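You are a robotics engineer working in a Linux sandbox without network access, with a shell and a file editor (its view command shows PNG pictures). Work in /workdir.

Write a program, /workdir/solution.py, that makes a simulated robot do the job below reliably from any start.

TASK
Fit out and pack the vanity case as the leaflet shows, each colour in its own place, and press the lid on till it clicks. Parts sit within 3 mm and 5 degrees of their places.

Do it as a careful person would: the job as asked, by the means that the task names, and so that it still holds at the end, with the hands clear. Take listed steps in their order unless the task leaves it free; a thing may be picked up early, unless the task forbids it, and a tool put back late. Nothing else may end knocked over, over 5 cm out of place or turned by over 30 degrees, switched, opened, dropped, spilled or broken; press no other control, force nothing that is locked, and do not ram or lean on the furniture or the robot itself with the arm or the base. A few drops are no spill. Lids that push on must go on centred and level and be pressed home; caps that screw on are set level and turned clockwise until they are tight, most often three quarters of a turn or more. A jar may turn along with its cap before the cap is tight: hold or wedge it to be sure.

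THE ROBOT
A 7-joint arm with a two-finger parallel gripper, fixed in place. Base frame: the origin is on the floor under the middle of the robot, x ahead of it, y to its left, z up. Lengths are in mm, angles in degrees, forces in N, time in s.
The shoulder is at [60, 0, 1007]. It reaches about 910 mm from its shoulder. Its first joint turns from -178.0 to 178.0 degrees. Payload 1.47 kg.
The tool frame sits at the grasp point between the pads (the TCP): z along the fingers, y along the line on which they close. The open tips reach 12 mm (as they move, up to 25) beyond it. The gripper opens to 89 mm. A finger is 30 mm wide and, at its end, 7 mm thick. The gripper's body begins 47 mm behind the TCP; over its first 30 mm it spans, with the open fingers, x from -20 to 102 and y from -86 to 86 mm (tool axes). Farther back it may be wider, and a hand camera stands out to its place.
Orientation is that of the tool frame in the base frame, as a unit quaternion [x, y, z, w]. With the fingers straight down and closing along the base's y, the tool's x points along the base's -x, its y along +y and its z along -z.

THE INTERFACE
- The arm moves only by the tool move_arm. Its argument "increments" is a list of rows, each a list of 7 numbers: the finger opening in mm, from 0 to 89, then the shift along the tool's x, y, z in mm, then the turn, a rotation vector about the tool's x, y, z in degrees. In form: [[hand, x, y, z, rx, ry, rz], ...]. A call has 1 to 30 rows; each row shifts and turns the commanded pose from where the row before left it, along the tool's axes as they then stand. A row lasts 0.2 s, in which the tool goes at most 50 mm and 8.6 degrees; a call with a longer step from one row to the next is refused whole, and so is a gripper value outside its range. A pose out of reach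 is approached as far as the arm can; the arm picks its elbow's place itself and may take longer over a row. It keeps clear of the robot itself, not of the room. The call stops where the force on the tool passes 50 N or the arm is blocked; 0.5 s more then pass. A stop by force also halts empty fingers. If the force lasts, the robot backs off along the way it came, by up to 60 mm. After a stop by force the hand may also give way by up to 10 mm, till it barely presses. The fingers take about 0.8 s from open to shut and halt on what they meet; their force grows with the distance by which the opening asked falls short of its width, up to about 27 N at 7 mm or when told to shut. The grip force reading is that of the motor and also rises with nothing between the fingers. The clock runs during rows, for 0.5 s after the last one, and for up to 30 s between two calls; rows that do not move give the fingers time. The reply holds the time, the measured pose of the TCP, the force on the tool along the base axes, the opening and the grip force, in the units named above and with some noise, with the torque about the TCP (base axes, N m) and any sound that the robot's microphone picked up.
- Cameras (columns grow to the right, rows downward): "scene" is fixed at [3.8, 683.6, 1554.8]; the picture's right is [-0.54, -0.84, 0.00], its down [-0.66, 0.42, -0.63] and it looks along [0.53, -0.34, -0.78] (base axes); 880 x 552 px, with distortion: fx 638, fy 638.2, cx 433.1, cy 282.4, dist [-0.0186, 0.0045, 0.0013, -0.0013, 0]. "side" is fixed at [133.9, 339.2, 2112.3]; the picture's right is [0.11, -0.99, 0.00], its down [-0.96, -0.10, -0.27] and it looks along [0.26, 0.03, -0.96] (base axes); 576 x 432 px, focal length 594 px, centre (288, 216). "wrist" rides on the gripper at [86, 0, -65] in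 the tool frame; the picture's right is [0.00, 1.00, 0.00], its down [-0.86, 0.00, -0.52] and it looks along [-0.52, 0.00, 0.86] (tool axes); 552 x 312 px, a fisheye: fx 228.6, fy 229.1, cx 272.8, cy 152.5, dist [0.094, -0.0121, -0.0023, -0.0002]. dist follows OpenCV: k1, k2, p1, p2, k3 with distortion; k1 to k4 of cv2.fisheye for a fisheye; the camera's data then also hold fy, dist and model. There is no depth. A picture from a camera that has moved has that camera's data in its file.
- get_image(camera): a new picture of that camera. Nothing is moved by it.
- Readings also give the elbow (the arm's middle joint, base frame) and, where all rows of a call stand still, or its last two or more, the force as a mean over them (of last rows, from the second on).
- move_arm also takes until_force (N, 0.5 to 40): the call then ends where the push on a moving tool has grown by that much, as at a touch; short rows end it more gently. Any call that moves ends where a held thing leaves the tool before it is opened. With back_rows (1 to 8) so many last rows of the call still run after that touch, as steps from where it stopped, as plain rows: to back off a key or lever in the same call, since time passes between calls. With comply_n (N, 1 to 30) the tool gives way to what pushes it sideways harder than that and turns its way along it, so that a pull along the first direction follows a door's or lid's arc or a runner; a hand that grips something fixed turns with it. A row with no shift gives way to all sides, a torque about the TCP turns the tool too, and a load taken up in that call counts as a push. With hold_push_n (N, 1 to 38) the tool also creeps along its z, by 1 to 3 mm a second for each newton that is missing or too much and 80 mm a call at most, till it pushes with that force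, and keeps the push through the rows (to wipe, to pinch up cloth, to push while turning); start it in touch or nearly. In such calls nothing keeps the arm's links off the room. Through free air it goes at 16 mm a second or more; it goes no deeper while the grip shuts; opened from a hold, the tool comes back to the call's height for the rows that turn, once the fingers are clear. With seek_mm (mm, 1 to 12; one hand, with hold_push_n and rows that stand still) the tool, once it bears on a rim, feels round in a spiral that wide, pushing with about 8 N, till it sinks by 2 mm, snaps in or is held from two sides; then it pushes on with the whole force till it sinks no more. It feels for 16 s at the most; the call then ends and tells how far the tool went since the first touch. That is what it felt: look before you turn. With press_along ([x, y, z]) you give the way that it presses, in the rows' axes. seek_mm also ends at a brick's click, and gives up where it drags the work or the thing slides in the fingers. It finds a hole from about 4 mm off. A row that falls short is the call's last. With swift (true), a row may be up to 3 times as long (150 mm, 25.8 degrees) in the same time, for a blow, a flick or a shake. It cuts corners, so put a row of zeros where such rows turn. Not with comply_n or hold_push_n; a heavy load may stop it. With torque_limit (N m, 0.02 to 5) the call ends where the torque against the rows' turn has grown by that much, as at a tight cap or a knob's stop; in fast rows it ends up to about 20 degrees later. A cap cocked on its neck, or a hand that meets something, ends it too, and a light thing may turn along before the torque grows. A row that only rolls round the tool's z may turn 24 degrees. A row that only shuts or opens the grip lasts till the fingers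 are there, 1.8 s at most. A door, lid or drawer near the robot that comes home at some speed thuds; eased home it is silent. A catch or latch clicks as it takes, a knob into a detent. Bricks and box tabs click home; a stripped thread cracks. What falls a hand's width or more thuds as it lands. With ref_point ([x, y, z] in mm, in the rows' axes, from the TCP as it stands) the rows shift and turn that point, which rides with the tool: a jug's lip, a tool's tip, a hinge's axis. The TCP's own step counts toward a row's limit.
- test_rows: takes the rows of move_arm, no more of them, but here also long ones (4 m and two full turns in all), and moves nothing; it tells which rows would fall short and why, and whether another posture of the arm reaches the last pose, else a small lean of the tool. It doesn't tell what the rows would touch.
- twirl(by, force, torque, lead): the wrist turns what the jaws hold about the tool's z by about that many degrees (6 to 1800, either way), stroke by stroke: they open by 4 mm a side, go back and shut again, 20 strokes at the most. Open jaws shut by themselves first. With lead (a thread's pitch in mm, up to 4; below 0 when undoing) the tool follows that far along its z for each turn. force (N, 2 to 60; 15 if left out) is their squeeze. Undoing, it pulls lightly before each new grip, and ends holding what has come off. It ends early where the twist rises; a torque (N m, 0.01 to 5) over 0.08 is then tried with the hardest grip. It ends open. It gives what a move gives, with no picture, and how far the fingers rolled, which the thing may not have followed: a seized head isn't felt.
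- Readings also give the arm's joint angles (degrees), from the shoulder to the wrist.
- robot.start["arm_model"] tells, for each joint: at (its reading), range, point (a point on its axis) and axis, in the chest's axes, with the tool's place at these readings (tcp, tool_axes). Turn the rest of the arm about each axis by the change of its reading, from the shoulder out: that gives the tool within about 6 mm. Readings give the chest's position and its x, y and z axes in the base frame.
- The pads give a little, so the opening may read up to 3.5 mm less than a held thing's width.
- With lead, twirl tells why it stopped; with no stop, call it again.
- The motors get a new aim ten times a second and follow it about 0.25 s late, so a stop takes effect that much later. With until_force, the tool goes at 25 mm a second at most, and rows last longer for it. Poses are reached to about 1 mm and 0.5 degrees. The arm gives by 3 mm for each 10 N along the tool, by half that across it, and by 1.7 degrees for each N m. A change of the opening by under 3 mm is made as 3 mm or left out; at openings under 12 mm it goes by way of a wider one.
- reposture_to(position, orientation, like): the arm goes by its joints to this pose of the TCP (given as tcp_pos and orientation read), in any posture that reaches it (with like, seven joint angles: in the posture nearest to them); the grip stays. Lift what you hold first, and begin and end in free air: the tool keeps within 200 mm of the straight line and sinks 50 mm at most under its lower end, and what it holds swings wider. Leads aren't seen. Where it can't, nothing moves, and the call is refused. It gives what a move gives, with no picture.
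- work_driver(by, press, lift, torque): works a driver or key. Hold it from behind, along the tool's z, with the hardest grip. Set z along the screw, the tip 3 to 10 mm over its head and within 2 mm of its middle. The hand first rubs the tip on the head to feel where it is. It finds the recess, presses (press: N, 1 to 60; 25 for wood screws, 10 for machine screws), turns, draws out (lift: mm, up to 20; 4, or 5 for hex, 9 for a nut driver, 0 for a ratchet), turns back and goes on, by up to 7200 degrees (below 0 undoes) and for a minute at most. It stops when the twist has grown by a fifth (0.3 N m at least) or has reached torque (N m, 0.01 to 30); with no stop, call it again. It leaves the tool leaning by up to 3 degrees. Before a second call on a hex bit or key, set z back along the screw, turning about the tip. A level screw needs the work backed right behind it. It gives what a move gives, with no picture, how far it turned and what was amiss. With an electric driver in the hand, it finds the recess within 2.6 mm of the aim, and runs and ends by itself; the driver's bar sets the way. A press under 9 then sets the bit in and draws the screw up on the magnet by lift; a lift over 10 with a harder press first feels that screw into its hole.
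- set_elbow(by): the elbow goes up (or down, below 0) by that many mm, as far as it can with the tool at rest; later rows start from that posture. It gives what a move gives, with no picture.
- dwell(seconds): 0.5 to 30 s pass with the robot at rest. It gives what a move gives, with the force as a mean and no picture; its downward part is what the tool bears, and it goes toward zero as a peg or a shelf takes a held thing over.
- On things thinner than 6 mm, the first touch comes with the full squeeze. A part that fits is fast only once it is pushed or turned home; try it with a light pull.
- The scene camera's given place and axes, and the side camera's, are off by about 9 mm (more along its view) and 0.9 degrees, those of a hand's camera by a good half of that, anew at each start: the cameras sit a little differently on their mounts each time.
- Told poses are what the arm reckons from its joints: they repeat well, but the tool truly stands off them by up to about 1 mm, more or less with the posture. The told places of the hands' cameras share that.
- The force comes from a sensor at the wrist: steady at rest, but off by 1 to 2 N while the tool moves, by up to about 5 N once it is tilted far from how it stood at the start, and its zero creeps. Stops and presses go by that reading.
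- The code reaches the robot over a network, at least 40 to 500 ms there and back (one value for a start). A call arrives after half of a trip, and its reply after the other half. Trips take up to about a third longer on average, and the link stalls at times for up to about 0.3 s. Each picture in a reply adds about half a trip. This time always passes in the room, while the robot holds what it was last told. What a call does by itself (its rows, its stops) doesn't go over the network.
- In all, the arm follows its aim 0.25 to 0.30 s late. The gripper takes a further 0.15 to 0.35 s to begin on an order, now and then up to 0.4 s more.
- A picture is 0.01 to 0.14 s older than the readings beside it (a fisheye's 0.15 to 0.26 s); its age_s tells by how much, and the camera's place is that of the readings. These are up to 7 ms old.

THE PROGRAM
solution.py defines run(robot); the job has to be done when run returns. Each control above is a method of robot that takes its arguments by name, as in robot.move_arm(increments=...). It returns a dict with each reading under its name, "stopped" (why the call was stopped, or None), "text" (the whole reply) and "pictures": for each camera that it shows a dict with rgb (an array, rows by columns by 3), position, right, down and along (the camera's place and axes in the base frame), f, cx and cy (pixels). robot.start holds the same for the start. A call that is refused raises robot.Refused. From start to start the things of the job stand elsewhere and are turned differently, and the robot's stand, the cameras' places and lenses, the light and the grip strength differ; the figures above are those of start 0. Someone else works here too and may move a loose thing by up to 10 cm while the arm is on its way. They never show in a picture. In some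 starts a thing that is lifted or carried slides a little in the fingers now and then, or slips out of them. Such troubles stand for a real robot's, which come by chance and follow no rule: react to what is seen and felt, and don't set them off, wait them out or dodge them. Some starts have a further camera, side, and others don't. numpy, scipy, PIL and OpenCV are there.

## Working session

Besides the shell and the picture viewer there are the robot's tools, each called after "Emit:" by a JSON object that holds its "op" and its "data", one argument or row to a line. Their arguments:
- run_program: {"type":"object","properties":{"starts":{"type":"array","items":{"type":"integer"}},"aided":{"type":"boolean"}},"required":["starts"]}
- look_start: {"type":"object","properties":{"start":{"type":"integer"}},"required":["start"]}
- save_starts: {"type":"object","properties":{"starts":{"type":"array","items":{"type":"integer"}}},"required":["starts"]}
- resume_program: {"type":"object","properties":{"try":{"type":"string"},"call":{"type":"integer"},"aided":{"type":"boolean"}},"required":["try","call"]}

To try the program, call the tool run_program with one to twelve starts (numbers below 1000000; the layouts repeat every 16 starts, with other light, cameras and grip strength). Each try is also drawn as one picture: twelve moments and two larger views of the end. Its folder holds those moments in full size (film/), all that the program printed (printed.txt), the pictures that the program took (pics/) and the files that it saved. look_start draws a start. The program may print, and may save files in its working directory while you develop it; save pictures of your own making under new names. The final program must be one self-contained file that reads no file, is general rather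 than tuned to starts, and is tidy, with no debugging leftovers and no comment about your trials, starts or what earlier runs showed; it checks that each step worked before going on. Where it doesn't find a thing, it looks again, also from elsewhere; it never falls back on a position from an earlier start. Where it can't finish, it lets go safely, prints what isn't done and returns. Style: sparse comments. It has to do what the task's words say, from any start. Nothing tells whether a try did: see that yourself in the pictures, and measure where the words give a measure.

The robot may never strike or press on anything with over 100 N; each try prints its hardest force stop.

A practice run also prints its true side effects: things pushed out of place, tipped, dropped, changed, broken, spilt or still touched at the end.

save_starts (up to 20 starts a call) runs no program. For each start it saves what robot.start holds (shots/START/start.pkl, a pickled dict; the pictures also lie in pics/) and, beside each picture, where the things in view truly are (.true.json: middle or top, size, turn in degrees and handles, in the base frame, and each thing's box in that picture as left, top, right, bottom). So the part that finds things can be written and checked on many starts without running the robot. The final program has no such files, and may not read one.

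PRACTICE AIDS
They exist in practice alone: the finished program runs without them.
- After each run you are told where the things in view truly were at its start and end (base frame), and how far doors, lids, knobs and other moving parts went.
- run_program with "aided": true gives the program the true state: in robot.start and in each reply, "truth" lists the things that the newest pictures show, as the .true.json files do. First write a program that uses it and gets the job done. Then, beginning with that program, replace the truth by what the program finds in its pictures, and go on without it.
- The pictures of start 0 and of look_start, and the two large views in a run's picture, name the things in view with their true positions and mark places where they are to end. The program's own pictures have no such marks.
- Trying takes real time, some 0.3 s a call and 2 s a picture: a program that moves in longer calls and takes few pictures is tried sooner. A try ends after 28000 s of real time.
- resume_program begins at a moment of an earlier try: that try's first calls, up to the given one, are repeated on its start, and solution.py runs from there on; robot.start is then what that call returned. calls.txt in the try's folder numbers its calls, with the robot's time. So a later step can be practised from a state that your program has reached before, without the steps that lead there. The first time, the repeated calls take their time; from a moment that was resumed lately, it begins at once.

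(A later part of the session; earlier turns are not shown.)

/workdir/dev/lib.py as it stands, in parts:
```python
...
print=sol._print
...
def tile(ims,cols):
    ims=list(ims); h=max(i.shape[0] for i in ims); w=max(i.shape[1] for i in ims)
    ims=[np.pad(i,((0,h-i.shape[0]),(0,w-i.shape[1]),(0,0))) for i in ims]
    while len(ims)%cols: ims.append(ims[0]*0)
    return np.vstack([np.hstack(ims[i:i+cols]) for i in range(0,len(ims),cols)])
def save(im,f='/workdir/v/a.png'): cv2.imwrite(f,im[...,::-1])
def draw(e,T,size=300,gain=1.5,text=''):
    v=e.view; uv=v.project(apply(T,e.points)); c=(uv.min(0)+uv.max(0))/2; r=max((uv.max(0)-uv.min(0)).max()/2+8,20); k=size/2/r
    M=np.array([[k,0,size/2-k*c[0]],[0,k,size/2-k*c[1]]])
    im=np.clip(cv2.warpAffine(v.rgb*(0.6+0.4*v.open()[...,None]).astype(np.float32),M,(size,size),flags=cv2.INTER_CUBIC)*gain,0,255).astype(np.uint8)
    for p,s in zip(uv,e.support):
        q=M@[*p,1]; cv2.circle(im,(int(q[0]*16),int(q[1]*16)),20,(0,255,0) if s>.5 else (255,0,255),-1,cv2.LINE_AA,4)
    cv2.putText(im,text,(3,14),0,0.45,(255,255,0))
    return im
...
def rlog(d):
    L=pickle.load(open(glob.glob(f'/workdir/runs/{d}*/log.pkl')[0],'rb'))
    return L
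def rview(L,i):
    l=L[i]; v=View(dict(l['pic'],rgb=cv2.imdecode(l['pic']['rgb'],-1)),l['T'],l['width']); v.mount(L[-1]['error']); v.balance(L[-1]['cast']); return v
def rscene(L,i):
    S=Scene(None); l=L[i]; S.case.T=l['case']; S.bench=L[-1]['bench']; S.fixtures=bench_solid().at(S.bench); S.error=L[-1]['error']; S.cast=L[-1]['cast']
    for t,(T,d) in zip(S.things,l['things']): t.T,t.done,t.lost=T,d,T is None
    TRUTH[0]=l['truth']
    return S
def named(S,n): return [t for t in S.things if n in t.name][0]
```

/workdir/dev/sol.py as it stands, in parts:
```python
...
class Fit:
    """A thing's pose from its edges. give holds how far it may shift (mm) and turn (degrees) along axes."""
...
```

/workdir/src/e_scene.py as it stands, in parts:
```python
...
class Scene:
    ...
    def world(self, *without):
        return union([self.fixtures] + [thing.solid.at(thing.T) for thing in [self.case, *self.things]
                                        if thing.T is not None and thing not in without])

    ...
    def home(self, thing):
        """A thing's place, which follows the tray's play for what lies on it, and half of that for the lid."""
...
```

```bash
cd /workdir && ls runs runs/013_start37 && cat runs/013_start37/notes.txt | cut -c1-230
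```

```text
runs:
002_start5
003_start0
004_start5
005_start5
006_start5
007_start5
008_start13
008_start4
008_start5
008_start7
009_start16
009_start17
009_start19
009_start20
009_start21
009_start22
009_start23
009_start24
010_start0
011_start20
012_start20
013_start32
013_start37
013_start38
013_start41

runs/013_start37:
calls.txt
film
film.png
log.pkl
notes.txt
pics
printed.txt
solution.py
   8.0 p0   case guess 1.53
  22.0 p3   calibrated [ 0.56  4.39 10.18 -0.46 -0.29 -0.15] 0.81 [526.33 244.54 757.61]
  43.9 p10  locate long divider [1.27] err [-0.2 -1.  -0.3] yaw 0 tilt 0
  43.9 p10  locate left short divider [1.46] err [-0.2 -1.7  0.1] yaw 0 tilt 0
  43.9 p10  locate right short divider [1.46] err [-1.2 -0.9 -0.1] yaw 0 tilt 0
  43.9 p10  locate green pot [ 1.19 -0.15] err [-0.5 -0.7  0.2] yaw 67 tilt 0
  43.9 p10  locate blue pot [1.27 0.33] err [-0.5 -1.   0.1] yaw 112 tilt 0
  43.9 p10  locate yellow pot [1.4  0.59 0.18] err [-0.5 -0.4 -0. ] yaw -25 tilt 0
  43.9 p10  locate red bottle [1.35 1.34 0.13] err [-0.5 -1.1 -1. ] yaw 104 tilt 0
  43.9 p10  locate purple bottle [1.29 1.28] err [-0.4 -0.5 -0.7] yaw 170 tilt 0
  43.9 p10  locate teal bottle [1.36 1.35] err [-0.6 -1.  -0.8] yaw 78 tilt 0
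  43.9 p10  locate lid [1.34 1.31 0.83] err [-0.8 -0.3 -1. ] yaw 180 tilt 0
  43.9 p10  locate tray [ 1.49  0.18 -3.72] err [-0.9 -0.8 -0.5] yaw 0 tilt 0
  43.9 p10  locate compact [ 1.5   0.46 -0.06] err [-0.1 -0.8 -0. ] yaw 53 tilt 0
  43.9 p10  locate orange lipstick [ 1.53  0.26 -2.4 ] err [-0.7 -0.3 -0.2] yaw -1 tilt 0
  43.9 p10  locate black lipstick [ 1.06  0.87 -1.09] err [-0.4 -0.9  0.7] yaw -1 tilt 27
  43.9 p10  locate silver lipstick [1.26 0.63 0.04] err [-1.2 -0.8 -0.7] yaw 0 tilt 0
  43.9 p10  silver, black [ 0.48 -0.88]
  43.9 p10  plan black lipstick 3.88 (0.30 0.62 2.96 38 29)
  73.0 p11  recheck black lipstick 1.35 0.79 173 0.61 err [-0.  -1.2  0.7] yaw -1 tilt 27
  79.9 p11  take black lipstick width 20.50 miss [-0.35  0.28 -0.67] [ 0.16 -0.09 -0.02] force [-0.1  0.2  0.3]
  91.3 p12  hold black lipstick 0.81 0.81 0.37 119 [1.23 0.01 0.78] [-0.02  0.96  0.  ] width 20.50 20.50 nominal err [-1.5  0.7  0.8] yaw -0 tilt 3
  98.2 p12  feel 4 None height 4.43 force [-0.3  0.3  0.1] [-0.05 -0.05  0.01]
 101.2 p12  feel -1 stopped in row 7: the force on height 2.33 force [0.  0.2 0.5] [0.   0.01 0.  ]
 105.0 p12  plan long divider 2.03 (0.00 2.03 0.00 21 14)
 111.0 p13  recheck long divider 1.75 0.84 94 0.70 err [-0.8 -1.1 -0.3] yaw -0 tilt 0
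 117.6 p13  take long divider width 2.70 miss [0.85 0.16 0.13] [ 0.08 -0.23 -0.09] force [0.2 0.9 0.2]
 125.6 p14  hold long divider 0.02 0.41 0.16 31 [-0.41  0.12 18.75] [ -0.11 -11.15   0.15] width 2.70 2.70 nominal err [-1.1  0.4 -0.2] yaw 1 tilt 0
 125.6 p14  case 0.84 180 [-0.05 -0.38  0.21] [ 0.    0.   -0.07]
 132.7 p14  feel 57.00 None height 56.64 force [-0.2  0.5 -0.1] [-0.09 -0.02  0.  ]
 140.3 p14  feel 4 None height 4.94 force [ 0.3  0.8 -0.2] [-0.07 -0.03  0.02]
 142.3 p14  feel 0 None height 0.44 force [-0.3  0.6  0. ] [-0.07 -0.04  0.01]
 154.6 p16  case 0.77 377 [ 0.28 -0.78  0.12] [-0.01  0.   -0.01]
 154.6 p16  inspect long divider 0.62 0.86 12.46 206 [0.46 3.64 0.14] [1.71 5.68] err [-0.7  1.5 -0.3] yaw 0 tilt 0
 154.6 p16  plan long divider 0.05 (0.00 0.05 0.00 21 14)
 159.4 p17  recheck long divider 1.45 0.68 96 0.49 err [-0.6  1.2 -0.3] yaw -0 tilt 0
 165.8 p17  take long divider width 3.50 miss [ 0.05 -0.07 -0.39] [0.07 0.26 0.01] force [1.1 1.6 1.4]
 173.8 p18  hold long divider -0.00 0.43 0.17 31 [-0.4   0.12 18.72] [ -0.11 -11.2    0.15] width 2.70 3.50 nominal err [-0.3  0.6 -0.6] yaw -0 tilt 1
 173.8 p18  case 0.84 180 [0.17 0.34 0.27] [-0.01 -0.   -0.21]
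 181.0 p18  feel 57.00 None height 57.36 force [-0.5  0.   0.2] [-0.02 -0.08  0.01]
 188.6 p18  feel 4 None height 4.56 force [-0.3  0.1  0. ] [-0.01 -0.09  0.04]
 190.6 p18  feel 0 None height 1.06 force [0.1 0.3 0.6] [ 0.01 -0.11 -0.07]
 203.2 p20  case 0.76 371 [ 0.34 -0.2   0.14] [-0.01 -0.01 -0.42]
 203.2 p20  inspect long divider 0.62 0.87 11.06 206 [ 0.24 -3.68  0.4 ] [1.95 5.08] err [-0.2 -2.2 -0. ] yaw -0 tilt 0
 203.2 p20  plan long divider 0.04 (0.00 0.04 0.00 21 14)
 208.0 p21  recheck long divider 1.59 0.77 94 0.79 err [ 0.3 -2.5 -0. ] yaw -0 tilt 0
 214.6 p21  take long divider width 3.50 miss [ 0.49  0.15 -0.55] [-0.1  -0.06 -0.01] force [ 1.5  2.5 -0.1]
 222.3 p22  hold long divider -0.02 0.24 0.05 31 [-0.23  0.06 18.44] [ -0.06 -10.67   0.08] width 2.70 3.50 nominal err [ 0.1  0.8 -0.8] yaw -0 tilt 0
 222.3 p22  case 0.85 183 [-0.87 -1.24  0.23] [-0.01  0.   -0.05]
 229.7 p22  feel 57.00 None height 56.74 force [-0.2  0.5  0.2] [-0.09 -0.03  0.01]
 237.4 p22  feel 4 None height 5.24 force [ 2.9 -0.2  0.8] [ 0.01 -0.03  0.02]
 239.4 p22  feel 0 None height 1.44 force [3.9 0.9 1.6] [-0.04 -0.08  0.02]
 253.0 p24  case 0.77 376 [-0.58 -0.75  0.22] [-0.03  0.02  0.02]
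 253.0 p24  inspect long divider 0.61 0.85 11.22 208 [ 0.02 -3.74  0.24] [1.95 5.16] err [ 0.1 -2.7 -0.1] yaw 0 tilt 0
 253.0 p24  plan long divider 0.04 (0.00 0.04 0.00 21 14)
 257.7 p25  recheck long divider 1.55 0.76 94 0.61 err [ 0.3 -3.1 -0.1] yaw -0 tilt 0
 264.3 p25  take long divider width 3.50 miss [0.18 0.46 0.59] [-0.02  0.01 -0.12] force [3.1 3.4 0.5]
 272.3 p26  hold long divider -0.01 -0.01 0.03 26 [ 0.07 -0.    0.29] [-0.   -0.33 -0.  ] width 2.70 3.50 nominal err [ 0.4 -0.1 -0.3] yaw 0 tilt 0
 272.3 p26  case 0.85 180 [-0.85 -1.41  0.47] [-0.02  0.02 -0.05]
 279.6 p26  feel 57.00 None height 57.05 force [-0.5  0.4  0.1] [-0.07 -0.07  0.  ]
 287.2 p26  feel 4 None height 4.45 force [2.5 1.8 1. ] [-0.02 -0.1  -0.02]
 289.2 p26  feel 0 None height 2.15 force [3.4 3.3 1.3] [ 0.04 -0.11 -0.05]
 302.8 p28  case 0.76 377 [-0.59 -0.81  0.19] [-0.03 -0.02  0.04]
 302.8 p28  inspect long divider 0.62 0.86 12.19 207 [-0.2   3.62  0.15] [1.68 5.61] err [-0.1  0.8 -0.3] yaw 0 tilt 0
 302.8 p28  plan long divider 0.05 (0.00 0.05 0.00 21 14)
 307.5 p29  recheck long divider 1.48 0.71 94 0.85 err [ 0.6  0.5 -0.3] yaw -0 tilt 0
 314.1 p29  take long divider width 3.50 miss [-0.06 -0.07 -0.  ] [-0.23  0.03  0.29] force [1.1 1.  1.4]
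 322.1 p30  hold long divider -0.02 0.34 0.12 31 [-0.36  0.09 18.63] [ -0.09 -10.97   0.12] width 2.70 3.50 nominal err [1.4 0.1 0.1] yaw 0 tilt 0
 322.1 p30  case 0.85 182 [-0.5  -0.09  0.41] [-0.03 -0.03 -0.05]
 329.4 p30  feel 57.00 None height 56.31 force [-0.4  0.1  0.1] [-0.04 -0.07  0.  ]
 337.0 p30  feel 4 None height 5.41 force [ 3.2 -0.9  0.9] [-0.06 -0.06  0.07]
 339.0 p30  feel 0 None height 0.51 force [ 3.2 -1.   1.3] [-0.04 -0.07  0.03]
 351.5 p32  case 0.76 375 [-0.47 -0.2   0.09] [-0.04 -0.06 -0.19]
 351.5 p32  inspect long divider 0.62 0.85 11.60 206 [0.11 3.32 0.64] [1.57 5.34] err [0.3 1.2 0.1] yaw -0 tilt 0
 351.5 p32  plan long divider 0.04 (0.00 0.04 0.00 21 14)
 356.4 p33  recheck long divider 1.55 0.70 96 0.80 err [0.8 0.7 0.1] yaw -0 tilt 0
 363.0 p33  take long divider width 3.50 miss [-0.47  0.06 -0.3 ] [0.18 0.21 0.06] force [1.4 1.4 1. ]
 371.0 p34  hold long divider 0.01 0.42 0.17 31 [-0.26  0.12 18.69] [ -0.11 -11.14   0.15] width 2.70 3.50 nominal err [1.  0.2 0. ] yaw -0 tilt 1
 371.0 p34  case 0.84 182 [-0.46  0.19  0.34] [-0.03 -0.05 -0.3 ]
 378.1 p34  feel 57.00 None height 56.79 force [-0.2  0.1  0.1] [-0.03 -0.05  0.01]
 385.7 p34  feel 4 None height 4.69 force [ 2.6 -1.9  1.1] [-0.03 -0.09  0.08]
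 387.7 p34  feel 0 None height 1.29 force [ 3.7 -1.5  1.6] [-0.03  0.01  0.06]
 401.1 p36  case 0.76 375 [-0.06 -0.37  0.07] [-0.04 -0.06 -0.52]
 401.1 p36  inspect long divider 0.61 0.85 12.61 206 [ 0.28 -4.4   0.39] [2.41 5.79] err [ 0.8 -2.8 -0.2] yaw 1 tilt 0
 401.1 p36  plan long divider 0.05 (0.00 0.05 0.00 21 14)
 405.9 p37  recheck long divider 1.49 0.72 94 0.62 err [ 1.  -3.1 -0.1] yaw 0 tilt 0
 412.7 p37  take long divider width 3.50 miss [-0.37 -0.63  0.24] [0.05 0.01 0.11] force [2.1 2.1 0.2]
 420.7 p38  hold long divider -0.02 0.28 0.07 31 [-0.3   0.08 18.58] [ -0.08 -10.89   0.11] width 2.70 3.50 nominal err [ 0.6  0.8 -0.3] yaw 0 tilt 0
 420.7 p38  case 0.22 180 [-0.06 -0.37  0.07] [-0.04 -0.06 -0.52]
 428.0 p38  feel 57.00 None height 56.99 force [-0.3  0.1  0. ] [-0.04 -0.05  0.  ]
 434.4 p38  feel 4 stopped in row 8: the force on height 43.39 force [ 1.1 -0.5  0.8] [-0.02  0.01 -0.03]
 434.4 p38  PRINT long divider: it missed its grooves
 445.6 p39  hold long divider 0.68 0.68 0.24 26 [-0.09  0.04 -0.22] [0.02 0.2  0.09] width 2.70 3.50 nominal err [-0.3  0.7 -0.9] yaw 0 tilt 0
 452.6 p39  feel 4 None height 4.07 force [-0.2  0.2  0. ] [-0.04 -0.04  0.  ]
 455.0 p39  feel -1 None height 0.06 force [-0.1  0.2  0.2] [-0.03 -0.04  0.  ]
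 465.7 p41  locate long divider [1.42 0.32] err [ 0.2 -0.4 -0.5] yaw 0 tilt 0
 465.7 p41  plan long divider 0.80 (0.00 0.80 0.00 15 14)
 468.6 p42  recheck long divider 1.47 0.79 95 0.69 err [ 0.5  0.1 -0.5] yaw -0 tilt 0
 475.2 p42  take long divider width 2.70 miss [ 0.37 -0.28  0.15] [-0.09  0.02 -0.14] force [-0.7  0.1  0.1]
 485.6 p43  hold long divider -0.00 0.22 0.04 31 [-0.19  0.06 18.4 ] [ -0.05 -10.65   0.07] width 2.70 2.70 nominal err [-0.5  0.5 -0.7] yaw 0 tilt 0
 485.6 p43  case 0.23 180 [-0.06 -0.37  0.07] [-0.04 -0.06 -0.52]
 492.9 p43  feel 57.00 None height 56.60 force [-0.3  0.3  0.2] [-0.06 -0.06  0.  ]
 499.1 p43  feel 4 stopped in row 8: the force on height 42.80 force [-0.2 -0.1  1. ] [-0.11 -0.17  0.  ]
 499.1 p43  PRINT long divider: it missed its grooves
 510.5 p44  hold long divider 0.67 0.67 0.23 26 [-0.    0.05  0.28] [ 0.03 -0.5   0.11] width 2.70 2.70 nominal err [-0.3  0.3 -0.9] yaw -0 tilt 0
 517.4 p44  feel 4 None height 4.07 force [-0.3  0.   0.1] [-0.01 -0.04 -0.01]
 519.8 p44  feel -1 None height -0.02 force [0.  0.6 2.3] [-0.18  0.07  0.  ]
 530.7 p46  locate long divider [1.41 0.33] err [-0.3  0.2 -0.4] yaw 0 tilt 0
 530.7 p46  plan long divider 1.12 (0.00 1.12 0.00 14 14)
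 533.6 p47  recheck long divider 1.48 0.79 93 0.99 err [-0.2  1.1 -0.4] yaw 0 tilt 0
 540.5 p47  take long divider width 2.70 miss [ 0.14 -0.12  0.02] [-0.01 -0.03  0.05] force [-0.6  0.6  0.6]
 550.9 p48  hold long divider -0.02 0.31 0.10 31 [-0.36  0.09 18.58] [ -0.08 -11.     0.12] width 2.70 2.70 nominal err [0.3 0.7 0. ] yaw -0 tilt 0
 550.9 p48  case 0.38 181 [-0.06 -0.37  0.07] [-0.04 -0.06 -0.52]
 558.1 p48  feel 57.00 None height 57.47 force [-0.8  0.2  0.3] [-0.03 -0.12  0.  ]
 565.9 p48  feel 4 None height 5.57 force [0.1 0.  2.1] [-0.1   0.08  0.01]
 568.7 p48  feel 0 stopped in row 6: the force on height 4.17 force [0.  0.6 1. ] [-0.13  0.02  0.01]
 581.2 p50  case 0.48 355 [ 0.38 -1.53  2.86] [-0.05 -0.06 -0.56]
 581.2 p50  inspect long divider 0.73 0.84 7.19 288 [-0.43  0.74  1.11] [1.42 0.18] err [-0.1 -0.1 -0.5] yaw 0 tilt 3
 581.2 p50  PRINT long divider: in place
 581.2 p50  plan left short divider 0.61 (0.60 0.01 0.00 21 14)
 585.9 p51  recheck left short divider 1.68 0.85 96 0.41 err [-0.4 -2.   0.1] yaw -0 tilt 0
 592.5 p51  take left short divider width 2.70 miss [-0.24 -0.3   0.19] [ 0.05 -0.04  0.02] force [1.3 2.3 0.3]
 603.0 p52  hold left short divider 0.86 0.86 0.52 25 [-0.08  0.08  0.06] [ 0.03 -0.11  0.11] width 2.70 2.70 nominal err [-0.3 -0.1  0. ] yaw 0 tilt 0
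 603.0 p52  case 0.36 268 [ 0.38 -1.53  2.86] [-0.05 -0.06 -0.56]
 610.0 p52  feel 57.00 None height 56.73 force [-0.5  0.3  0.5] [-0.06 -0.08  0.  ]
 617.6 p52  feel 4 None height 5.13 force [-2.  -0.5  3.8] [-0.3   0.15 -0.04]
 619.6 p52  feel 0 None height 3.68 force [-0.9 -0.2  6.4] [-0.44  0.29  0.01]
 630.8 p54  case 0.51 318 [ 0.36 -1.67  3.25] [-0.07 -0.06 -0.25]
 630.8 p54  inspect left short divider 0.90 0.90 0.72 187 [-1.62  0.14  0.03] [0.53 3.18] err [-0.2 -0.7 -1.3] yaw -0 tilt 3
 630.8 p54  PRINT left short divider: in place
 630.8 p54  plan right short divider 0.60 (0.60 0.00 0.00 21 14)
 635.5 p55  recheck right short divider 1.70 0.86 91 1.01 err [-0.2 -1.  -0.1] yaw 0 tilt 0
 642.0 p55  take right short divider width 2.70 miss [0.62 0.53 0.41] [ 0.01 -0.04  0.08] force [1.3 2.4 0.5]
 652.6 p56  hold right short divider 1.24 1.24 0.64 32 [-0.02  0.11  0.13] [ 0.06 -0.22  0.22] width 2.70 2.70 nominal err [-0.4 -0.7 -0.4] yaw -0 tilt 0
 652.6 p56  case 0.52 210 [-0.39 -2.58  4.71] [-0.1  -0.04 -0.26]
 659.7 p56  feel 57.00 None height 56.98 force [-0.3  0.7  0.2] [-0.09 -0.09  0.  ]
 666.9 p56  feel 4 stopped in row 13: the force o height 27.97 force [-1.1  0.3 -1.6] [-0.25  0.12  0.01]
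 666.9 p56  PRINT right short divider: it missed its grooves
 678.8 p57  hold right short divider 0.06 0.40 0.14 46 [-0.59  0.17 19.02] [ -0.16 -11.67   0.22] width 2.70 2.70 nominal err [ 0.1  0.6 -0.4] yaw 0 tilt 0
 685.4 p57  feel 4 None height 3.96 force [-0.8  0.7  0.6] [-0.11 -0.11  0.  ]
 688.6 p57  feel -1 stopped in row 8: the force on height 0.48 force [-0.5  0.7  0.7] [-0.16 -0.1  -0.01]
 701.1 p59  locate right short divider [1.67 0.33] err [-0.3  1.1 -0. ] yaw 0 tilt 0
 701.1 p59  plan right short divider 0.64 (0.60 0.04 0.00 21 14)
 705.8 p60  recheck right short divider 1.60 0.77 90 1.19 err [ 0.7  0.7 -0. ] yaw 0 tilt 0
 712.4 p60  take right short divider width 2.70 miss [-0.12 -0.21  0.03] [ 0.05  0.22 -0.07] force [0.  0.7 0.6]
 723.0 p61  hold right short divider 1.17 1.17 0.58 32 [-0.02  0.1   0.19] [ 0.05 -0.44  0.19] width 2.70 2.70 nominal err [-0.8  1.  -0.7] yaw -0 tilt 0
 723.0 p61  case 0.55 212 [-0.57 -4.11  5.35] [-0.12 -0.05 -0.44]
 730.0 p61  feel 57.00 None height 56.68 force [0.  0.9 0.4] [-0.12 -0.06  0.01]
 737.1 p61  feel 4 stopped in row 11: the force o height 31.50 force [-0.3  0.6 -1.3] [-0.2   0.03 -0.03]
 737.1 p61  PRINT right short divider: it missed its grooves
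 748.9 p62  hold right short divider 0.08 0.61 0.30 46 [-0.57  0.2  19.11] [ -0.17 -11.47   0.21] width 2.70 2.70 nominal err [0.9 0.1 0.1] yaw -0 tilt 0
 755.8 p62  feel 4 None height 4.04 force [-0.2  0.9  0.6] [-0.16 -0.03  0.  ]
 758.9 p62  feel -1 stopped in row 8: the force on height 0.38 force [-0.4  0.6  1.1] [-0.15 -0.06  0.  ]
 771.2 p64  locate right short divider [1.5  0.33] err [ 0.1 -0.  -0.6] yaw -0 tilt 0
 771.2 p64  plan right short divider 0.62 (0.60 0.02 0.00 21 14)
 776.0 p65  recheck right short divider 1.78 0.86 91 0.56 err [ 0.2 -0.5 -0.6] yaw -0 tilt 0
 782.3 p65  take right short divider width 2.70 miss [-0.11  0.06 -0.29] [0.06 0.2  0.02] force [-0.6  0.8  0.9]
 792.9 p66  hold right short divider 1.31 1.31 0.68 32 [-0.01  0.06 -0.06] [ 0.03 -0.02  0.14] width 2.70 2.70 nominal err [-0.3  0.2 -0.5] yaw 1 tilt 0
 792.9 p66  case 0.54 213 [-0.26 -6.54  6.07] [-0.14 -0.06 -0.76]
 800.1 p66  feel 57.00 None height 56.36 force [-0.1  1.   0.7] [-0.1 -0.1  0. ]
 807.4 p66  feel 4 stopped in row 13: the force o height 25.04 force [-1.1  0.4 -2.1] [-0.24  0.09  0.03]
 807.4 p66  PRINT right short divider: it missed its grooves
 819.3 p67  hold right short divider 0.08 0.60 0.29 46 [-0.6   0.18 19.02] [ -0.16 -11.32   0.19] width 2.70 2.70 nominal err [-0.6  0.3 -0.4] yaw 0 tilt 0
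 825.9 p67  feel 4 None height 3.53 force [-0.5  0.7  0.5] [-0.12 -0.09  0.  ]
 829.3 p67  feel -1 stopped in row 8: the force on height -0.03 force [-0.6  0.6  0.6] [-0.13 -0.1   0.  ]
 841.8 p69  locate right short divider [1.39 0.32] err [ 0.1 -0.9 -0.9] yaw 0 tilt 0
 841.8 p69  plan right short divider 0.60 (0.60 0.00 0.00 21 14)
 846.6 p70  recheck right short divider 1.64 0.83 91 0.71 err [-0.3 -1.4 -0.8] yaw 0 tilt 0
 853.1 p70  take right short divider width 2.70 miss [-0.19  0.23  0.06] [0.12 0.23 0.15] force [-0.9  0.7  0.6]
 863.7 p71  hold right short divider 1.21 1.21 0.64 32 [-0.02  0.13  0.14] [ 0.07 -0.12  0.22] width 2.70 2.70 nominal err [-0.3  0.1 -0.5] yaw 0 tilt 1
 863.7 p71  case 0.55 213 [-0.35 -8.63  6.19] [-0.15 -0.07 -0.39]
 870.8 p71  feel 57.00 None height 57.06 force [-0.5  0.6  0.1] [-0.12 -0.07  0.01]
 878.3 p71  feel 4 stopped in row 14: the force o height 23.99 force [-0.4  0.4 -1.8] [-0.24  0.05  0.01]
 881.0 p71  feel 0 stopped in row 6: the force on height 23.72 force [0.3 0.8 0.4] [-0.26  0.08 -0.01]
 891.0 p73  case 0.48 360 [-0.12 -9.9   4.55] [-0.18 -0.07 -0.71]
 891.0 p73  inspect right short divider 0.15 0.58 14.69 201 [-1.02 -8.44  8.18] [11.03  3.15] err [  6.9  -1.9 -17.8] yaw -0 tilt 1
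 891.0 p73  plan right short divider 0.62 (0.60 0.02 0.00 21 14)
 894.0 p74  recheck right short divider 0.06 0.07 89 2.82 err [  6.5  -1.8 -17.8] yaw -2 tilt 1
 899.1 p76  locate right short divider [1.01 0.  ] err [  7.2  -2.5 -21. ] yaw -0 tilt 1
 899.1 p76  PRINT right short divider: it has moved
 899.1 p76  plan right short divider 0.62 (0.60 0.02 0.00 21 14)
 901.9 p77  recheck right short divider 0.01 0.08 83 0.98 err [  6.7  -2.5 -21. ] yaw -1 tilt 1
 907.1 p79  locate right short divider [1.02 0.  ] err [  6.9  -3.4 -21.4] yaw -0 tilt 1
 916.0 p79  take right short divider width 3.20 miss [0.02 0.08 0.03] [ 0.04  0.1  -0.32] force [-6.   4.7  0.6]
 923.8 p80  hold right short divider 0.58 0.92 0.41 28 [-0.08  0.08 -1.71] [ 0.12 12.77  0.18] width 2.70 3.20 nominal err [ -0.7  -3.6 -22.5] yaw 0 tilt 0
 923.8 p80  case 0.54 213 [  0.46 -11.07   5.92] [-0.21 -0.05  0.2 ]
 933.8 p80  feel 57.00 None height 57.45 force [-0.7  0.5  0.4] [-0.11 -0.13  0.04]
 940.6 p80  feel 4 stopped in row 10: the force o height 36.43 force [0.2 2.1 1.3] [-0.08 -0.13  0.02]
 940.6 p80  PRINT right short divider: it missed its grooves
 952.4 p81  hold right short divider 0.66 0.66 0.30 28 [-0.04  0.16  1.48] [ 0.25 -2.34  0.33] width 2.70 3.20 nominal err [ -5.1  -0.1 -14.4] yaw -0 tilt 13
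 959.2 p81  feel 4 None height 4.50 force [-0.5  0.4  0.3] [-0.1  -0.1   0.01]
 962.0 p81  feel -1 stopped in row 6: the force on height 1.10 force [-0.9  0.5  0.7] [-0.13 -0.16 -0.01]
 974.6 p83  locate right short divider [1.49 0.33] err [-0.9  0.  -0.2] yaw 0 tilt 0
 974.6 p83  plan right short divider 0.62 (0.60 0.02 0.00 21 14)
 979.3 p84  recheck right short divider 1.74 0.84 91 0.54 err [-0.8 -0.5 -0.2] yaw 0 tilt 0
 985.9 p84  take right short divider width 2.70 miss [ 0.06 -0.19 -0.17] [ 0.18  0.11 -0.19] force [-0.6  0.5  0.6]
 996.5 p85  hold right short divider 1.23 1.23 0.63 32 [-0.02  0.12  0.11] [ 0.06 -0.18  0.22] width 2.70 2.70 nominal err [-0.3 -0.6 -0.7] yaw 0 tilt 0
 996.5 p85  case 0.54 206 [ 0.42 -9.69  5.66] [-0.22 -0.06  0.23]
1003.6 p85  feel 57.00 None height 57.48 force [-0.7  0.5  0.5] [-0.1  -0.12  0.  ]
1010.8 p85  feel 4 stopped in row 13: the force o height 26.91 force [ 0.3  0.  -1. ] [-0.29  0.07  0.03]
1010.8 p85  PRINT right short divider: it missed its grooves
1022.8 p86  hold right short divider 0.06 0.24 0.04 48 [-0.41  0.12 18.74] [ -0.11 -11.2    0.15] width 2.70 2.70 nominal err [-0.5  0.4  0.4] yaw 0 tilt 0
1029.7 p86  feel 4 None height 4.30 force [-0.8  0.5  0.7] [-0.1  -0.14  0.01]
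1032.0 p86  feel -1 None height 0.20 force [-0.1  0.8  2.1] [-0.22 -0.18  0.02]
1044.6 p88  locate right short divider [1.39 0.33] err [-0.5 -0.4 -1.1] yaw -0 tilt 0
1044.6 p88  plan right short divider 0.60 (0.60 0.00 0.00 21 14)
1049.2 p89  recheck right short divider 1.73 0.87 91 1.08 err [-0.9 -1.2 -1.1] yaw -0 tilt 0
1055.8 p89  take right short divider width 2.70 miss [ 0.03 -0.2  -0.58] [ 0.2  -0.12  0.08] force [-0.4  0.2  0.7]
1066.4 p90  hold right short divider 1.14 1.14 0.59 32 [-0.02  0.11 -0.07] [0.06 0.05 0.2 ] width 2.70 2.70 nominal err [-0.5 -0.6 -1.3] yaw 0 tilt 0
1066.4 p90  case 0.53 209 [  0.25 -11.11   5.95] [-0.23 -0.07 -0.12]
1073.5 p90  feel 57.00 None height 56.99 force [-0.4  0.5  0.5] [-0.1  -0.07  0.01]
1080.8 p90  feel 4 stopped in row 13: the force o height 25.22 force [ 0.3  0.2 -1.2] [-0.24  0.02  0.  ]
1080.8 p90  PRINT right short divider: it missed its grooves
1092.7 p91  hold right short divider 0.07 0.52 0.23 46 [-0.59  0.19 19.13] [ -0.18 -11.67   0.23] width 2.70 2.70 nominal err [-0.4 -0.2 -1.4] yaw -0 tilt 0
1099.7 p91  feel 4 None height 4.35 force [-0.6  0.4  0.3] [-0.09 -0.1   0.01]
1102.1 p91  feel -1 None height -0.14 force [-0.5  0.6  0.7] [-0.12 -0.11  0.01]
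1114.8 p93  locate right short divider [1.45 0.34] err [-1.1  0.2 -0.5] yaw -0 tilt 0
1114.8 p93  plan right short divider 0.61 (0.60 0.01 0.00 21 14)
1119.5 p94  recheck right short divider 1.78 0.87 91 0.95 err [-1.2 -0.7 -0.4] yaw -0 tilt 0
1126.2 p94  take right short divider width 2.70 miss [-0.29  0.19 -0.05] [ 0.02  0.   -0.16] force [-0.4  0.5  0.5]
1136.8 p95  hold right short divider 1.16 1.16 0.58 32 [-0.02  0.11  0.12] [ 0.06 -0.2   0.2 ] width 2.70 2.70 nominal err [-0.  -0.6 -1. ] yaw -0 tilt 0
1136.8 p95  case 0.54 212 [  0.34 -12.82   6.01] [-0.25 -0.08 -0.12]
1143.9 p95  feel 57.00 None height 57.20 force [-0.5  0.6  0.1] [-0.12 -0.08  0.01]
1151.1 p95  feel 4 stopped in row 13: the force o height 27.61 force [-0.2  0.4 -1.7] [-0.25  0.06  0.03]
1151.1 p95  PRINT right short divider: it missed its grooves
1163.0 p96  hold right short divider 0.05 0.47 0.20 46 [-0.71  0.19 19.09] [ -0.17 -11.68   0.23] width 2.70 2.70 nominal err [-0.8 -0.2  0. ] yaw 0 tilt 0
1170.0 p96  feel 4 None height 4.30 force [-0.6  0.6  0.5] [-0.1  -0.11  0.01]
1173.4 p96  feel -1 stopped in row 9: the force on height 0.02 force [-0.7  0.4  0.8] [-0.1  -0.11  0.  ]
1177.2 p96  PRINT Stopped: the right short divider could not be put in its place
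1181.3 p96  PRINT Not done: right short divider, red bottle, purple bottle, teal bottle, green pot, blue pot, yellow pot, tray, silver lipstick, orange lipstick, black lipstick, compact, lid
cpu 64
```

```bash
cd /workdir && grep -v -E " locate .* (tilt|unseen)" runs/013_start41/notes.txt | grep -v " plan " | cut -c1-200 | head -150
```

```text
   8.6 p0   case guess 1.59
  22.5 p3   calibrated [ 5.55  2.95 13.2  -0.15  0.42  0.12] 0.79 [633.77 280.89 758.06]
  45.1 p10  silver, black [ 0.43 -0.98]
  73.9 p11  recheck long divider 1.56 0.73 96 0.62 err [-0.5  0.1  0.2] yaw -0 tilt 0
  80.8 p11  take long divider width 2.80 miss [-0.33  0.36 -0.66] [-0.17  0.27  0.06] force [ 0.2 -0.2  0.7]
  89.1 p12  hold long divider 0.92 0.92 0.43 39 [ 0.19 -0.03  0.11] [-0.03 -0.43 -0.03] width 2.80 2.80 nominal err [-0.7  0.1 -0.1] yaw 0 tilt 0
  89.1 p12  case 0.83 191 [-0.   -0.57  0.15] [ 0.    0.01 -0.05]
  96.5 p12  feel 57.00 None height 57.05 force [-0.1 -0.2  0.2] [ 0.03 -0.03  0.  ]
 104.2 p12  feel 4 None height 4.25 force [-0.2 -0.2  0. ] [ 0.04 -0.03  0.01]
 106.2 p12  feel 0 None height 1.05 force [-0.2 -0.2  0. ] [ 0.03 -0.03  0.01]
 119.0 p14  case 0.76 369 [ 0.36 -0.24 -0.03] [-0.   -0.   -0.02]
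 119.0 p14  inspect long divider 0.58 0.82 10.80 204 [ 1.09 -3.08  0.65] [1.82 4.96] err [ 0.8 -1.1  0.7] yaw -0 tilt 0
 124.0 p15  recheck long divider 1.50 0.72 100 1.12 err [ 1.8 -1.3  0.7] yaw -0 tilt 0
 130.8 p15  take long divider width 3.70 miss [-0.33  0.63 -0.28] [-0.09  0.08 -0.02] force [-0.2 -0.1  0.4]
 130.8 p15  REPLY stopped in row 7: the held thing left the tool; the commanded pose is now the measured one None 0.00 [636.  278.8 841.7] False
 133.8 p15  PRINT long divider: the arm stopped: stopped in row 7: the held thing left the tool; the commanded pose is now the measured one
 153.7 p18  recheck long divider 1.45 0.70 103 0.83 err [ 0.9 -1.   0.7] yaw -0 tilt 0
 160.6 p18  take long divider width 3.70 miss [-0.26 -0.19  0.17] [ 0.24 -0.08 -0.19] force [-0.7 -0.7  0.6]
 168.7 p19  hold long divider 0.94 0.94 0.45 36 [ 0.03 -0.01  0.36] [-0.01 -0.69  0.  ] width 2.80 3.70 nominal err [ 1.1 -0.3  0.3] yaw -0 tilt 0
 168.7 p19  case 0.82 190 [ 0.51 -1.44  0.03] [ 0.    0.01 -0.06]
 176.2 p19  feel 57.00 None height 56.91 force [-0.2 -0.2  0.1] [ 0.02 -0.03  0.  ]
 183.9 p19  feel 4 None height 4.61 force [-0.1 -0.2 -0.1] [ 0.02 -0.01  0.02]
 185.9 p19  feel 0 None height 0.41 force [ 0.1 -0.4  0.8] [0.1  0.05 0.  ]
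 198.8 p21  case 0.75 367 [-0.59 -0.8   0.17] [-0.01 -0.04 -0.16]
 198.8 p21  inspect long divider 0.58 0.82 10.76 208 [ 0.26 -3.17  0.85] [1.66 4.95] err [ 0.4 -0.3  1.1] yaw -0 tilt 0
 203.8 p22  recheck long divider 1.52 0.74 99 1.11 err [ 1.4 -0.5  1.1] yaw -0 tilt 0
 210.6 p22  take long divider width 3.70 miss [ 0.44 -0.39 -0.25] [ 0.01 -0.08  0.02] force [-0.9 -0.6  0.4]
 218.6 p23  hold long divider 0.92 0.92 0.42 40 [ 0.07 -0.02  0.15] [-0.05 -0.17 -0.03] width 2.80 3.70 nominal err [ 1.2 -0.1  0.7] yaw -0 tilt 0
 218.6 p23  case 0.83 191 [-0.8  -1.28  0.23] [-0.   -0.02 -0.07]
 226.0 p23  feel 57.00 None height 56.89 force [-0.1 -0.4 -0.2] [ 0.05 -0.02  0.  ]
 233.7 p23  feel 4 None height 5.09 force [ 1.9 -2.8  0.7] [ 0.02 -0.02  0.06]
 235.7 p23  feel 0 None height 1.29 force [ 2.1 -3.9  1.3] [ 0.08 -0.01  0.1 ]
 249.6 p25  case 0.73 368 [-0.65 -0.93  0.08] [-0.02 -0.05 -0.05]
 249.6 p25  inspect long divider 0.58 0.80 3.68 290 [0.18 0.22 1.03] [1.07 0.22] err [0.3 1.2 1.3] yaw -0 tilt 0
 249.6 p25  PRINT long divider: in place
 254.6 p26  recheck left short divider 1.43 0.67 95 0.42 err [-0.4 -0.   0.3] yaw -0 tilt 0
 261.4 p26  take left short divider width 2.80 miss [-0.22 -0.36 -0.1 ] [-0.07  0.04  0.02] force [0.6 0.  0.3]
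 271.9 p27  hold left short divider 0.65 0.65 0.19 24 [ 0.33 -0.04 -0.34] [-0.01  0.41 -0.06] width 2.80 2.80 nominal err [ 0.  -1.2  0.2] yaw -0 tilt 0
 271.9 p27  case 0.75 269 [-0.79 -0.89 -0.04] [-0.01 -0.04 -0.01]
 279.1 p27  feel 57.00 None height 57.41 force [ 0.  -0.5  0.2] [0.06 0.01 0.  ]
 286.8 p27  feel 4 None height 3.27 force [-0.1 -0.4  0.2] [0.06 0.   0.  ]
 288.7 p27  feel 0 None height 0.23 force [-0.4 -1.   2. ] [ 0.11 -0.05  0.  ]
 299.7 p29  case 0.78 327 [-0.58 -0.1   0.03] [-0.02 -0.03 -0.09]
 299.7 p29  inspect left short divider 0.88 0.88 2.25 191 [ 0.15 -0.07  0.46] [0.51 0.32] err [-0.1 -0.1  0.6] yaw 0 tilt 0
 299.7 p29  PRINT left short divider: in place
 304.6 p30  recheck right short divider 1.67 0.78 90 0.65 err [-0.6 -0.7  0.3] yaw -0 tilt 0
 311.4 p30  take right short divider width 2.80 miss [ 0.28  0.34 -0.15] [-0.   -0.02 -0.14] force [0.4 0.1 0.2]
 321.9 p31  hold right short divider 0.94 0.94 0.33 36 [-0.01  0.03  0.75] [ 0.01 -2.13  0.1 ] width 2.80 2.80 nominal err [0.6 0.4 6.4] yaw -0 tilt 6
 321.9 p31  case 0.82 213 [-0.63 -0.06 -0.1 ] [-0.02 -0.03 -0.06]
 329.4 p31  feel 57.00 None height 57.15 force [ 0.2 -0.4  0.1] [0.04 0.04 0.  ]
 335.3 p31  feel 4 stopped in row 5: the force on height 53.46 force [ 1.6 -0.7 -2. ] [ 0.19 -0.15 -0.06]
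 335.3 p31  PRINT right short divider: it missed its grooves
 346.7 p32  hold right short divider 0.35 0.67 0.00 46 [ 0.03  0.   18.01] [ -0.   -10.01   0.  ] width 2.80 2.80 nominal err [-0.9  0.6  8.6] yaw -0 tilt 10
 354.1 p32  feel 4 stopped in row 6: the force on height 20.23 force [ 0.3 -0.6  0.1] [0.08 0.04 0.  ]
 371.5 p35  recheck right short divider 1.57 0.81 95 0.46 err [-0.7  1.6  0.3] yaw -0 tilt 0
 378.5 p35  take right short divider width 2.80 miss [-0.25 -0.71 -0.71] [ 0.22  0.13 -0.14] force [ 0.2 -0.8  0.2]
 389.0 p36  hold right short divider 0.72 0.72 0.28 24 [ 0.29 -0.07 -1.  ] [-0.02  0.58 -0.06] width 2.80 2.80 nominal err [-0.1  0.4 -1.1] yaw 0 tilt 0
 389.0 p36  case 0.63 269 [ 1.53 -0.74  1.94] [-0.01 -0.03 -0.31]
 396.3 p36  feel 57.00 None height 57.17 force [ 0.2 -0.6  0. ] [0.08 0.04 0.  ]
 403.9 p36  feel 4 None height 4.92 force [ 0.3 -0.3  0.6] [ 0.01  0.02 -0.1 ]
 406.0 p36  feel 0 None height 2.02 force [0.7 0.1 2.8] [-0.04  0.07 -0.1 ]
 417.2 p38  case 0.47 357 [ 2.89 -0.5   3.78] [-0.03 -0.06  0.34]
 417.2 p38  inspect right short divider 0.87 0.84 5.97 192 [-0.81  2.63  1.78] [3.27 0.57] err [-0.8  0.8  0.7] yaw -0 tilt 2
 420.2 p39  recheck right short divider 1.74 0.84 89 1.03 err [-0.8  1.8  0.7] yaw -0 tilt 2
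 426.9 p39  take right short divider width 2.80 miss [ 0.01 -0.07 -0.13] [ 0.11  0.01 -0.05] force [ 0.2 -0.9  0.1]
 434.2 p40  hold right short divider 0.96 0.96 0.36 44 [-0.   -0.   -1.16] [-0.1   1.39  0.01] width 2.80 2.80 nominal err [0.4 1.5 0.3] yaw 0 tilt 0
 434.2 p40  case 0.79 210 [ 0.11 -0.25  0.45] [-0.02 -0.09 -0.2 ]
 441.5 p40  feel 57.00 None height 56.95 force [ 0.  -0.5  0.3] [0.06 0.02 0.01]
 449.2 p40  feel 4 None height 4.83 force [ 0.2 -0.7  0.1] [ 0.07  0.02 -0.02]
 451.2 p40  feel 0 None height 1.63 force [ 0.2 -0.7  0.1] [0.08 0.03 0.01]
 462.3 p42  case 0.77 360 [-0.07 -0.47  0.1 ] [-0.01 -0.12 -0.23]
 462.3 p42  inspect right short divider 0.89 0.88 0.64 190 [-0.22  0.11  0.56] [0.59 0.22] err [-0.5  0.4  0.9] yaw -0 tilt 0
 462.3 p42  PRINT right short divider: in place
 467.3 p43  recheck red bottle 1.26 0.64 103 0.82 err [-0.6 -0.1 -0.8] yaw 69 tilt 0
 473.9 p43  take red bottle width 16.40 miss [-0.1  -0.45  0.31] [-0.06 -0.05 -0.16] force [ 0.1 -0.6  0.4]
 483.1 p44  hold red bottle 0.64 0.84 0.50 31 [ 0.05 -0.03  0.55] [ 0.    8.53 -0.  ] width 16.40 16.40 nominal err [-0.4 -0.8 -0.6] yaw -110 tilt 1
 483.1 p44  case 0.83 190 [-0.25 -0.64 -0.03] [-0.02 -0.11 -0.21]
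 492.8 p44  feel 4 None height 3.19 force [ 0.3 -0.7  0.2] [ 0.11  0.03 -0.01]
 496.1 p44  feel -1 stopped in row 8: the force on height 0.18 force [ 0.2 -0.6  0.8] [ 0.09  0.03 -0.02]
 507.7 p46  case 0.71 373 [-0.41 -0.43  0.01] [-0.02 -0.03 -0.28]
 507.7 p46  inspect red bottle 0.59 0.62 2.06 150 [-4.13 -2.41  0.02] [4.79 0.01] err [-0.9  1.1 -0.1] yaw -110 tilt 0
 512.0 p47  recheck red bottle 1.03 0.55 105 0.50 err [-0.5  1.5 -0.1] yaw -110 tilt 0
 518.1 p47  take red bottle width 16.40 miss [-0.07  0.02 -0.1 ] [ 0.11 -0.27  0.18] force [ 0.1 -0.2  0.6]
 525.5 p48  hold red bottle 0.88 0.88 0.56 30 [-0.07 -0.02 -1.32] [-0.01  4.08  0.  ] width 16.40 16.40 nominal err [ 0.7  0.8 -0.7] yaw -110 tilt 1
 525.5 p48  case 0.83 191 [-0.35 -0.83 -0.15] [-0.02 -0.02 -0.22]
 534.4 p48  feel 4 None height 3.66 force [ 0.2 -0.6  0.3] [0.08 0.03 0.01]
 536.8 p48  feel -1 None height -0.14 force [ 0.3 -0.7  1.7] [0.09 0.06 0.01]
 548.5 p50  case 0.73 373 [-0.16 -0.51  0.07] [-0.03  0.04 -0.28]
 548.5 p50  inspect red bottle 0.61 0.64 2.48 147 [-1.72 -0.67  0.02] [1.85 0.01] err [-0.3  0.7  0. ] yaw -111 tilt 0
 548.5 p50  PRINT red bottle: in place
 552.1 p51  recheck purple bottle 1.33 0.76 101 0.53 err [-0.1  1.4 -0.4] yaw 42 tilt 0
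 558.5 p51  take purple bottle width 16.40 miss [-0.41  0.2  -0.07] [ 0.06  0.12 -0.35] force [-0.1 -0.5  1.1]
 567.9 p52  hold purple bottle 1.06 1.06 0.73 31 [ 0.16 -0.02 -1.12] [-0.    4.67 -0.  ] width 16.40 16.40 nominal err [ 0.1 -0.1 -0.3] yaw 148 tilt 0
 567.9 p52  case 0.80 235 [-0.33 -0.75  0.41] [-0.02  0.04 -0.65]
 576.7 p52  feel 4 None height 3.40 force [-0.1 -0.5  0.2] [0.07 0.   0.01]
 579.1 p52  feel -1 None height -0.70 force [-0.2 -0.6  0.3] [ 0.07 -0.02 -0.01]
 590.8 p54  case 0.77 398 [-0.29 -0.5   0.17] [-0.04  0.02 -0.26]
 590.8 p54  inspect purple bottle 0.66 0.68 1.21 146 [-0.27  0.6   0.05] [0.57 0.01] err [-0.4  0.9  0.1] yaw 148 tilt 0
 590.8 p54  PRINT purple bottle: in place
 595.2 p55  recheck teal bottle 1.30 0.70 99 0.51 err [-1.1  0.8 -0.6] yaw 6 tilt 0
 601.8 p55  take teal bottle width 16.40 miss [-0.46  0.43  0.25] [ 0.09  0.   -0.13] force [ 0.  -0.5  0.6]
 613.1 p56  hold teal bottle 0.85 0.85 0.50 31 [ 0.38 -0.02  0.42] [-0.01  4.15  0.  ] width 16.40 16.40 nominal err [ 0.4 -0.7 -0.4] yaw 156 tilt 1
 613.1 p56  case 0.74 186 [-0.12 -0.47 -0.3 ] [-0.04  0.01 -0.25]
 622.0 p56  feel 4 None height 4.14 force [ 0.  -0.4  0.1] [0.06 0.01 0.01]
 624.4 p56  feel -1 None height 0.15 force [0.5 0.  2.2] [ 0.03  0.01 -0.01]
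 635.8 p58  case 0.76 363 [-0.02 -0.55  0.16] [-0.04 -0.02 -0.25]
 635.8 p58  inspect teal bottle 0.69 0.71 1.29 147 [-0.77  1.01  0.03] [1.1 0. ] err [0.2 0.9 0.1] yaw 156 tilt 0
 635.8 p58  PRINT teal bottle: in place
 635.8 p58  refused False
 642.2 p59  recheck green pot 1.12 0.50 190 1.66 err [-0.1  1.1  0.2] yaw -0 tilt 88
 650.2 p59  take green pot width 39.10 miss [-0.23 -0.47  0.03] [ 0.02 -0.02  0.16] force [-0.1 -0.4  1. ]
 664.1 p60  hold green pot 1.26 1.26 0.76 54 [-0.   -0.13 -1.95] [-0.05  0.48 -0.03] width 39.10 39.10 nominal err [-0.2  0.1  0.3] yaw -99 tilt 4
 668.4 p60  REPLY stopped in row 5: the held thing left the tool; the commanded pose is now the measured one None 13.90 [295.6 376.5 813.4] False
 671.0 p60  feel 4 stopped in row 5: the held thi height 12.26 force [ 0.  -0.2  0.1] [-0.01  0.01  0.01]
 671.0 p60  PRINT green pot: the arm stopped: stopped in row 5: the held thing left the tool; the commanded pose is now the measured one
 691.3 p63  recheck green pot 0.89 0.37 208 2.20 err [-0.2  3.  -0.8] yaw -179 tilt 88
 699.1 p63  take green pot width 39.70 miss [-0.31  0.2   0.48] [ 0.04  0.08 -0.18] force [ 0.  -0.5  0.4]
 715.3 p64  hold green pot 1.26 1.26 0.79 54 [ 0.86  0.   -4.06] [0.   1.19 0.  ] width 39.70 39.70 nominal err [ 0.6  0.3 -1.9] yaw 88 tilt 7
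 722.2 p64  feel 4 None height 5.03 force [-0.1 -0.2  0.2] [0.01 0.09 0.01]
 725.1 p64  feel -1 stopped in row 6: the force on height 2.51 force [0.1 0.  1. ] [ 0.01  0.14 -0.01]
 735.6 p65  recheck green pot 1.19 0.58 146 2.44 err [-0.7  0.7  0. ] yaw 86 tilt 0
 742.2 p65  take green pot width 39.70 miss [-0.09  0.33  0.2 ] [ 0.13  0.09 -0.06] force [ 0.2 -0.2  1.2]
 751.6 p66  hold green pot 1.28 1.28 0.58 182 [-0.05 -0.19  0.03] [ 0.24  0.48 -0.01] width 39.70 39.70 nominal err [-0.1  0.4  0. ] yaw 87 tilt 0
 751.6 p66  case 0.73 139 [-0.25 -0.71 -0.04] [-0.04 -0.02 -0.23]
 760.2 p66  feel 4 None height 3.10 force [ 0.1 -0.2  0.2] [ 0.01  0.   -0.01]
 763.4 p66  feel -1 stopped in row 8: the force on height 0.29 force [ 0.4 -0.2  0.8] [ 0.03  0.03 -0.01]
 774.8 p68  case 0.78 336 [ 0.05 -0.57  0.07] [-0.02  0.02 -0.28]
 774.8 p68  inspect green pot 0.59 0.59 0.45 234 [-0.75  0.51  0.1 ] [0.86 0.  ] err [-0.1  0.4  0.3] yaw 88 tilt 0
 774.8 p68  PRINT green pot: in place
 780.3 p69  recheck blue pot 1.28 0.57 179 2.84 err [ 0.7  0.7 -0.2] yaw 178 tilt 88
 787.3 p69  take blue pot width 39.10 miss [-0.15  0.03  0.28] [ 0.07 -0.12  0.14] force [-0.3 -0.5  1.5]
 801.5 p70  hold blue pot 1.47 1.47 0.85 52 [-0.06 -0.04 -2.62] [-0.02  0.84 -0.01] width 39.10 39.10 nominal err [ 0.9 -0.3 -0.3] yaw 45 tilt 4
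 808.4 p70  feel 4 None height 4.08 force [-0.2 -0.4  0.1] [0.03 0.06 0.05]
 811.9 p70  feel -1 stopped in row 8: the force on height 0.76 force [ 0.  -0.3  1. ] [0.02 0.13 0.04]
 823.5 p71  recheck blue pot 1.18 0.55 138 1.28 err [-0.7  0.7  0.1] yaw 45 tilt 0
 830.1 p71  take blue pot width 39.70 miss [-0.26 -0.21 -0.41] [-0.07  0.22 -0.02] force [0.2 0.  3.1]
 840.6 p72  hold blue pot 1.25 1.25 0.56 186 [-1.22 -0.22  0.29] [ 0.26  0.48 -0.  ] width 39.70 39.70 nominal err [0.8 0.  0.7] yaw 150 tilt 0
 840.6 p72  case 0.82 167 [-0.29 -0.84  0.12] [-0.02  0.03 -0.22]
 849.2 p72  feel 4 None height 3.83 force [-0.1 -0.4  0.3] [ 0.02  0.   -0.02]
 851.7 p72  feel -1 None height 0.23 force [ 0.1 -0.5  2.4] [ 0.02  0.02 -0.01]
 863.2 p74  case 0.81 328 [-0.1  -0.52 -0.18] [-0.03  0.01 -0.27]
 863.2 p74  inspect blue pot 0.52 0.60 1.53 236 [-1.53  0.79  0.13] [1.68 0.01] err [-1.1  1.1  0.1] yaw 150 tilt 0
 863.2 p74  PRINT blue pot: in place
 867.3 p75  recheck yellow pot 1.24 0.60 139 0.52 err [-1.2  1.7  0.4] yaw -38 tilt 0
 874.5 p75  take yellow pot width 39.70 miss [-0.48  0.1   0.92] [-0.   -0.09 -0.27] force [ 0.3 -0.7  0.7]
 884.6 p76  hold yellow pot 1.14 1.14 0.47 183 [-1.25 -0.12 -0.04] [ 0.15 -0.43 -0.  ] width 39.70 39.70 nominal err [1.3 1.9 0.5] yaw 67 tilt 1
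 884.6 p76  case 0.75 200 [-0.4  -0.81 -0.12] [-0.03  0.03 -0.26]
 893.2 p76  feel 4 None height 3.82 force [ 0.3 -0.7  0.3] [ 0.09  0.04 -0.02]
 896.1 p76  feel -1 stopped in row 6: the force on height 1.32 force [ 0.1 -0.5  0.8] [ 0.06  0.01 -0.01]
 907.7 p78  case 0.72 325 [ 0.26 -0.5  -0.33] [-0.03 -0.   -0.3 ]
```

```bash
cd /workdir/dev && export OMP_NUM_THREADS=1 && cat > t10.py <<'E'
from lib import *
L=rlog('013_start41'); S=rscene(L,26); V=[rview(L,i) for i in (24,25)]
th=named(S,'long'); T=S.home(th)
f=Fit(th,T,V,S.world(th),(3,3,3,0.1,2,2),axes=T[:3,:3])
print(f.quality,f.count)
ims=[draw(e,f.T,800)[280:520] for e in f.edges]
ims+=[np.clip(cv2.resize(V[0].rgb[100:220,100:500],None,fx=2,fy=2)*1.3,0,255).astype(np.uint8)]
save(tile(ims,1))
E
python3 t10.py
```

```text
0.5848898819735637 290
```

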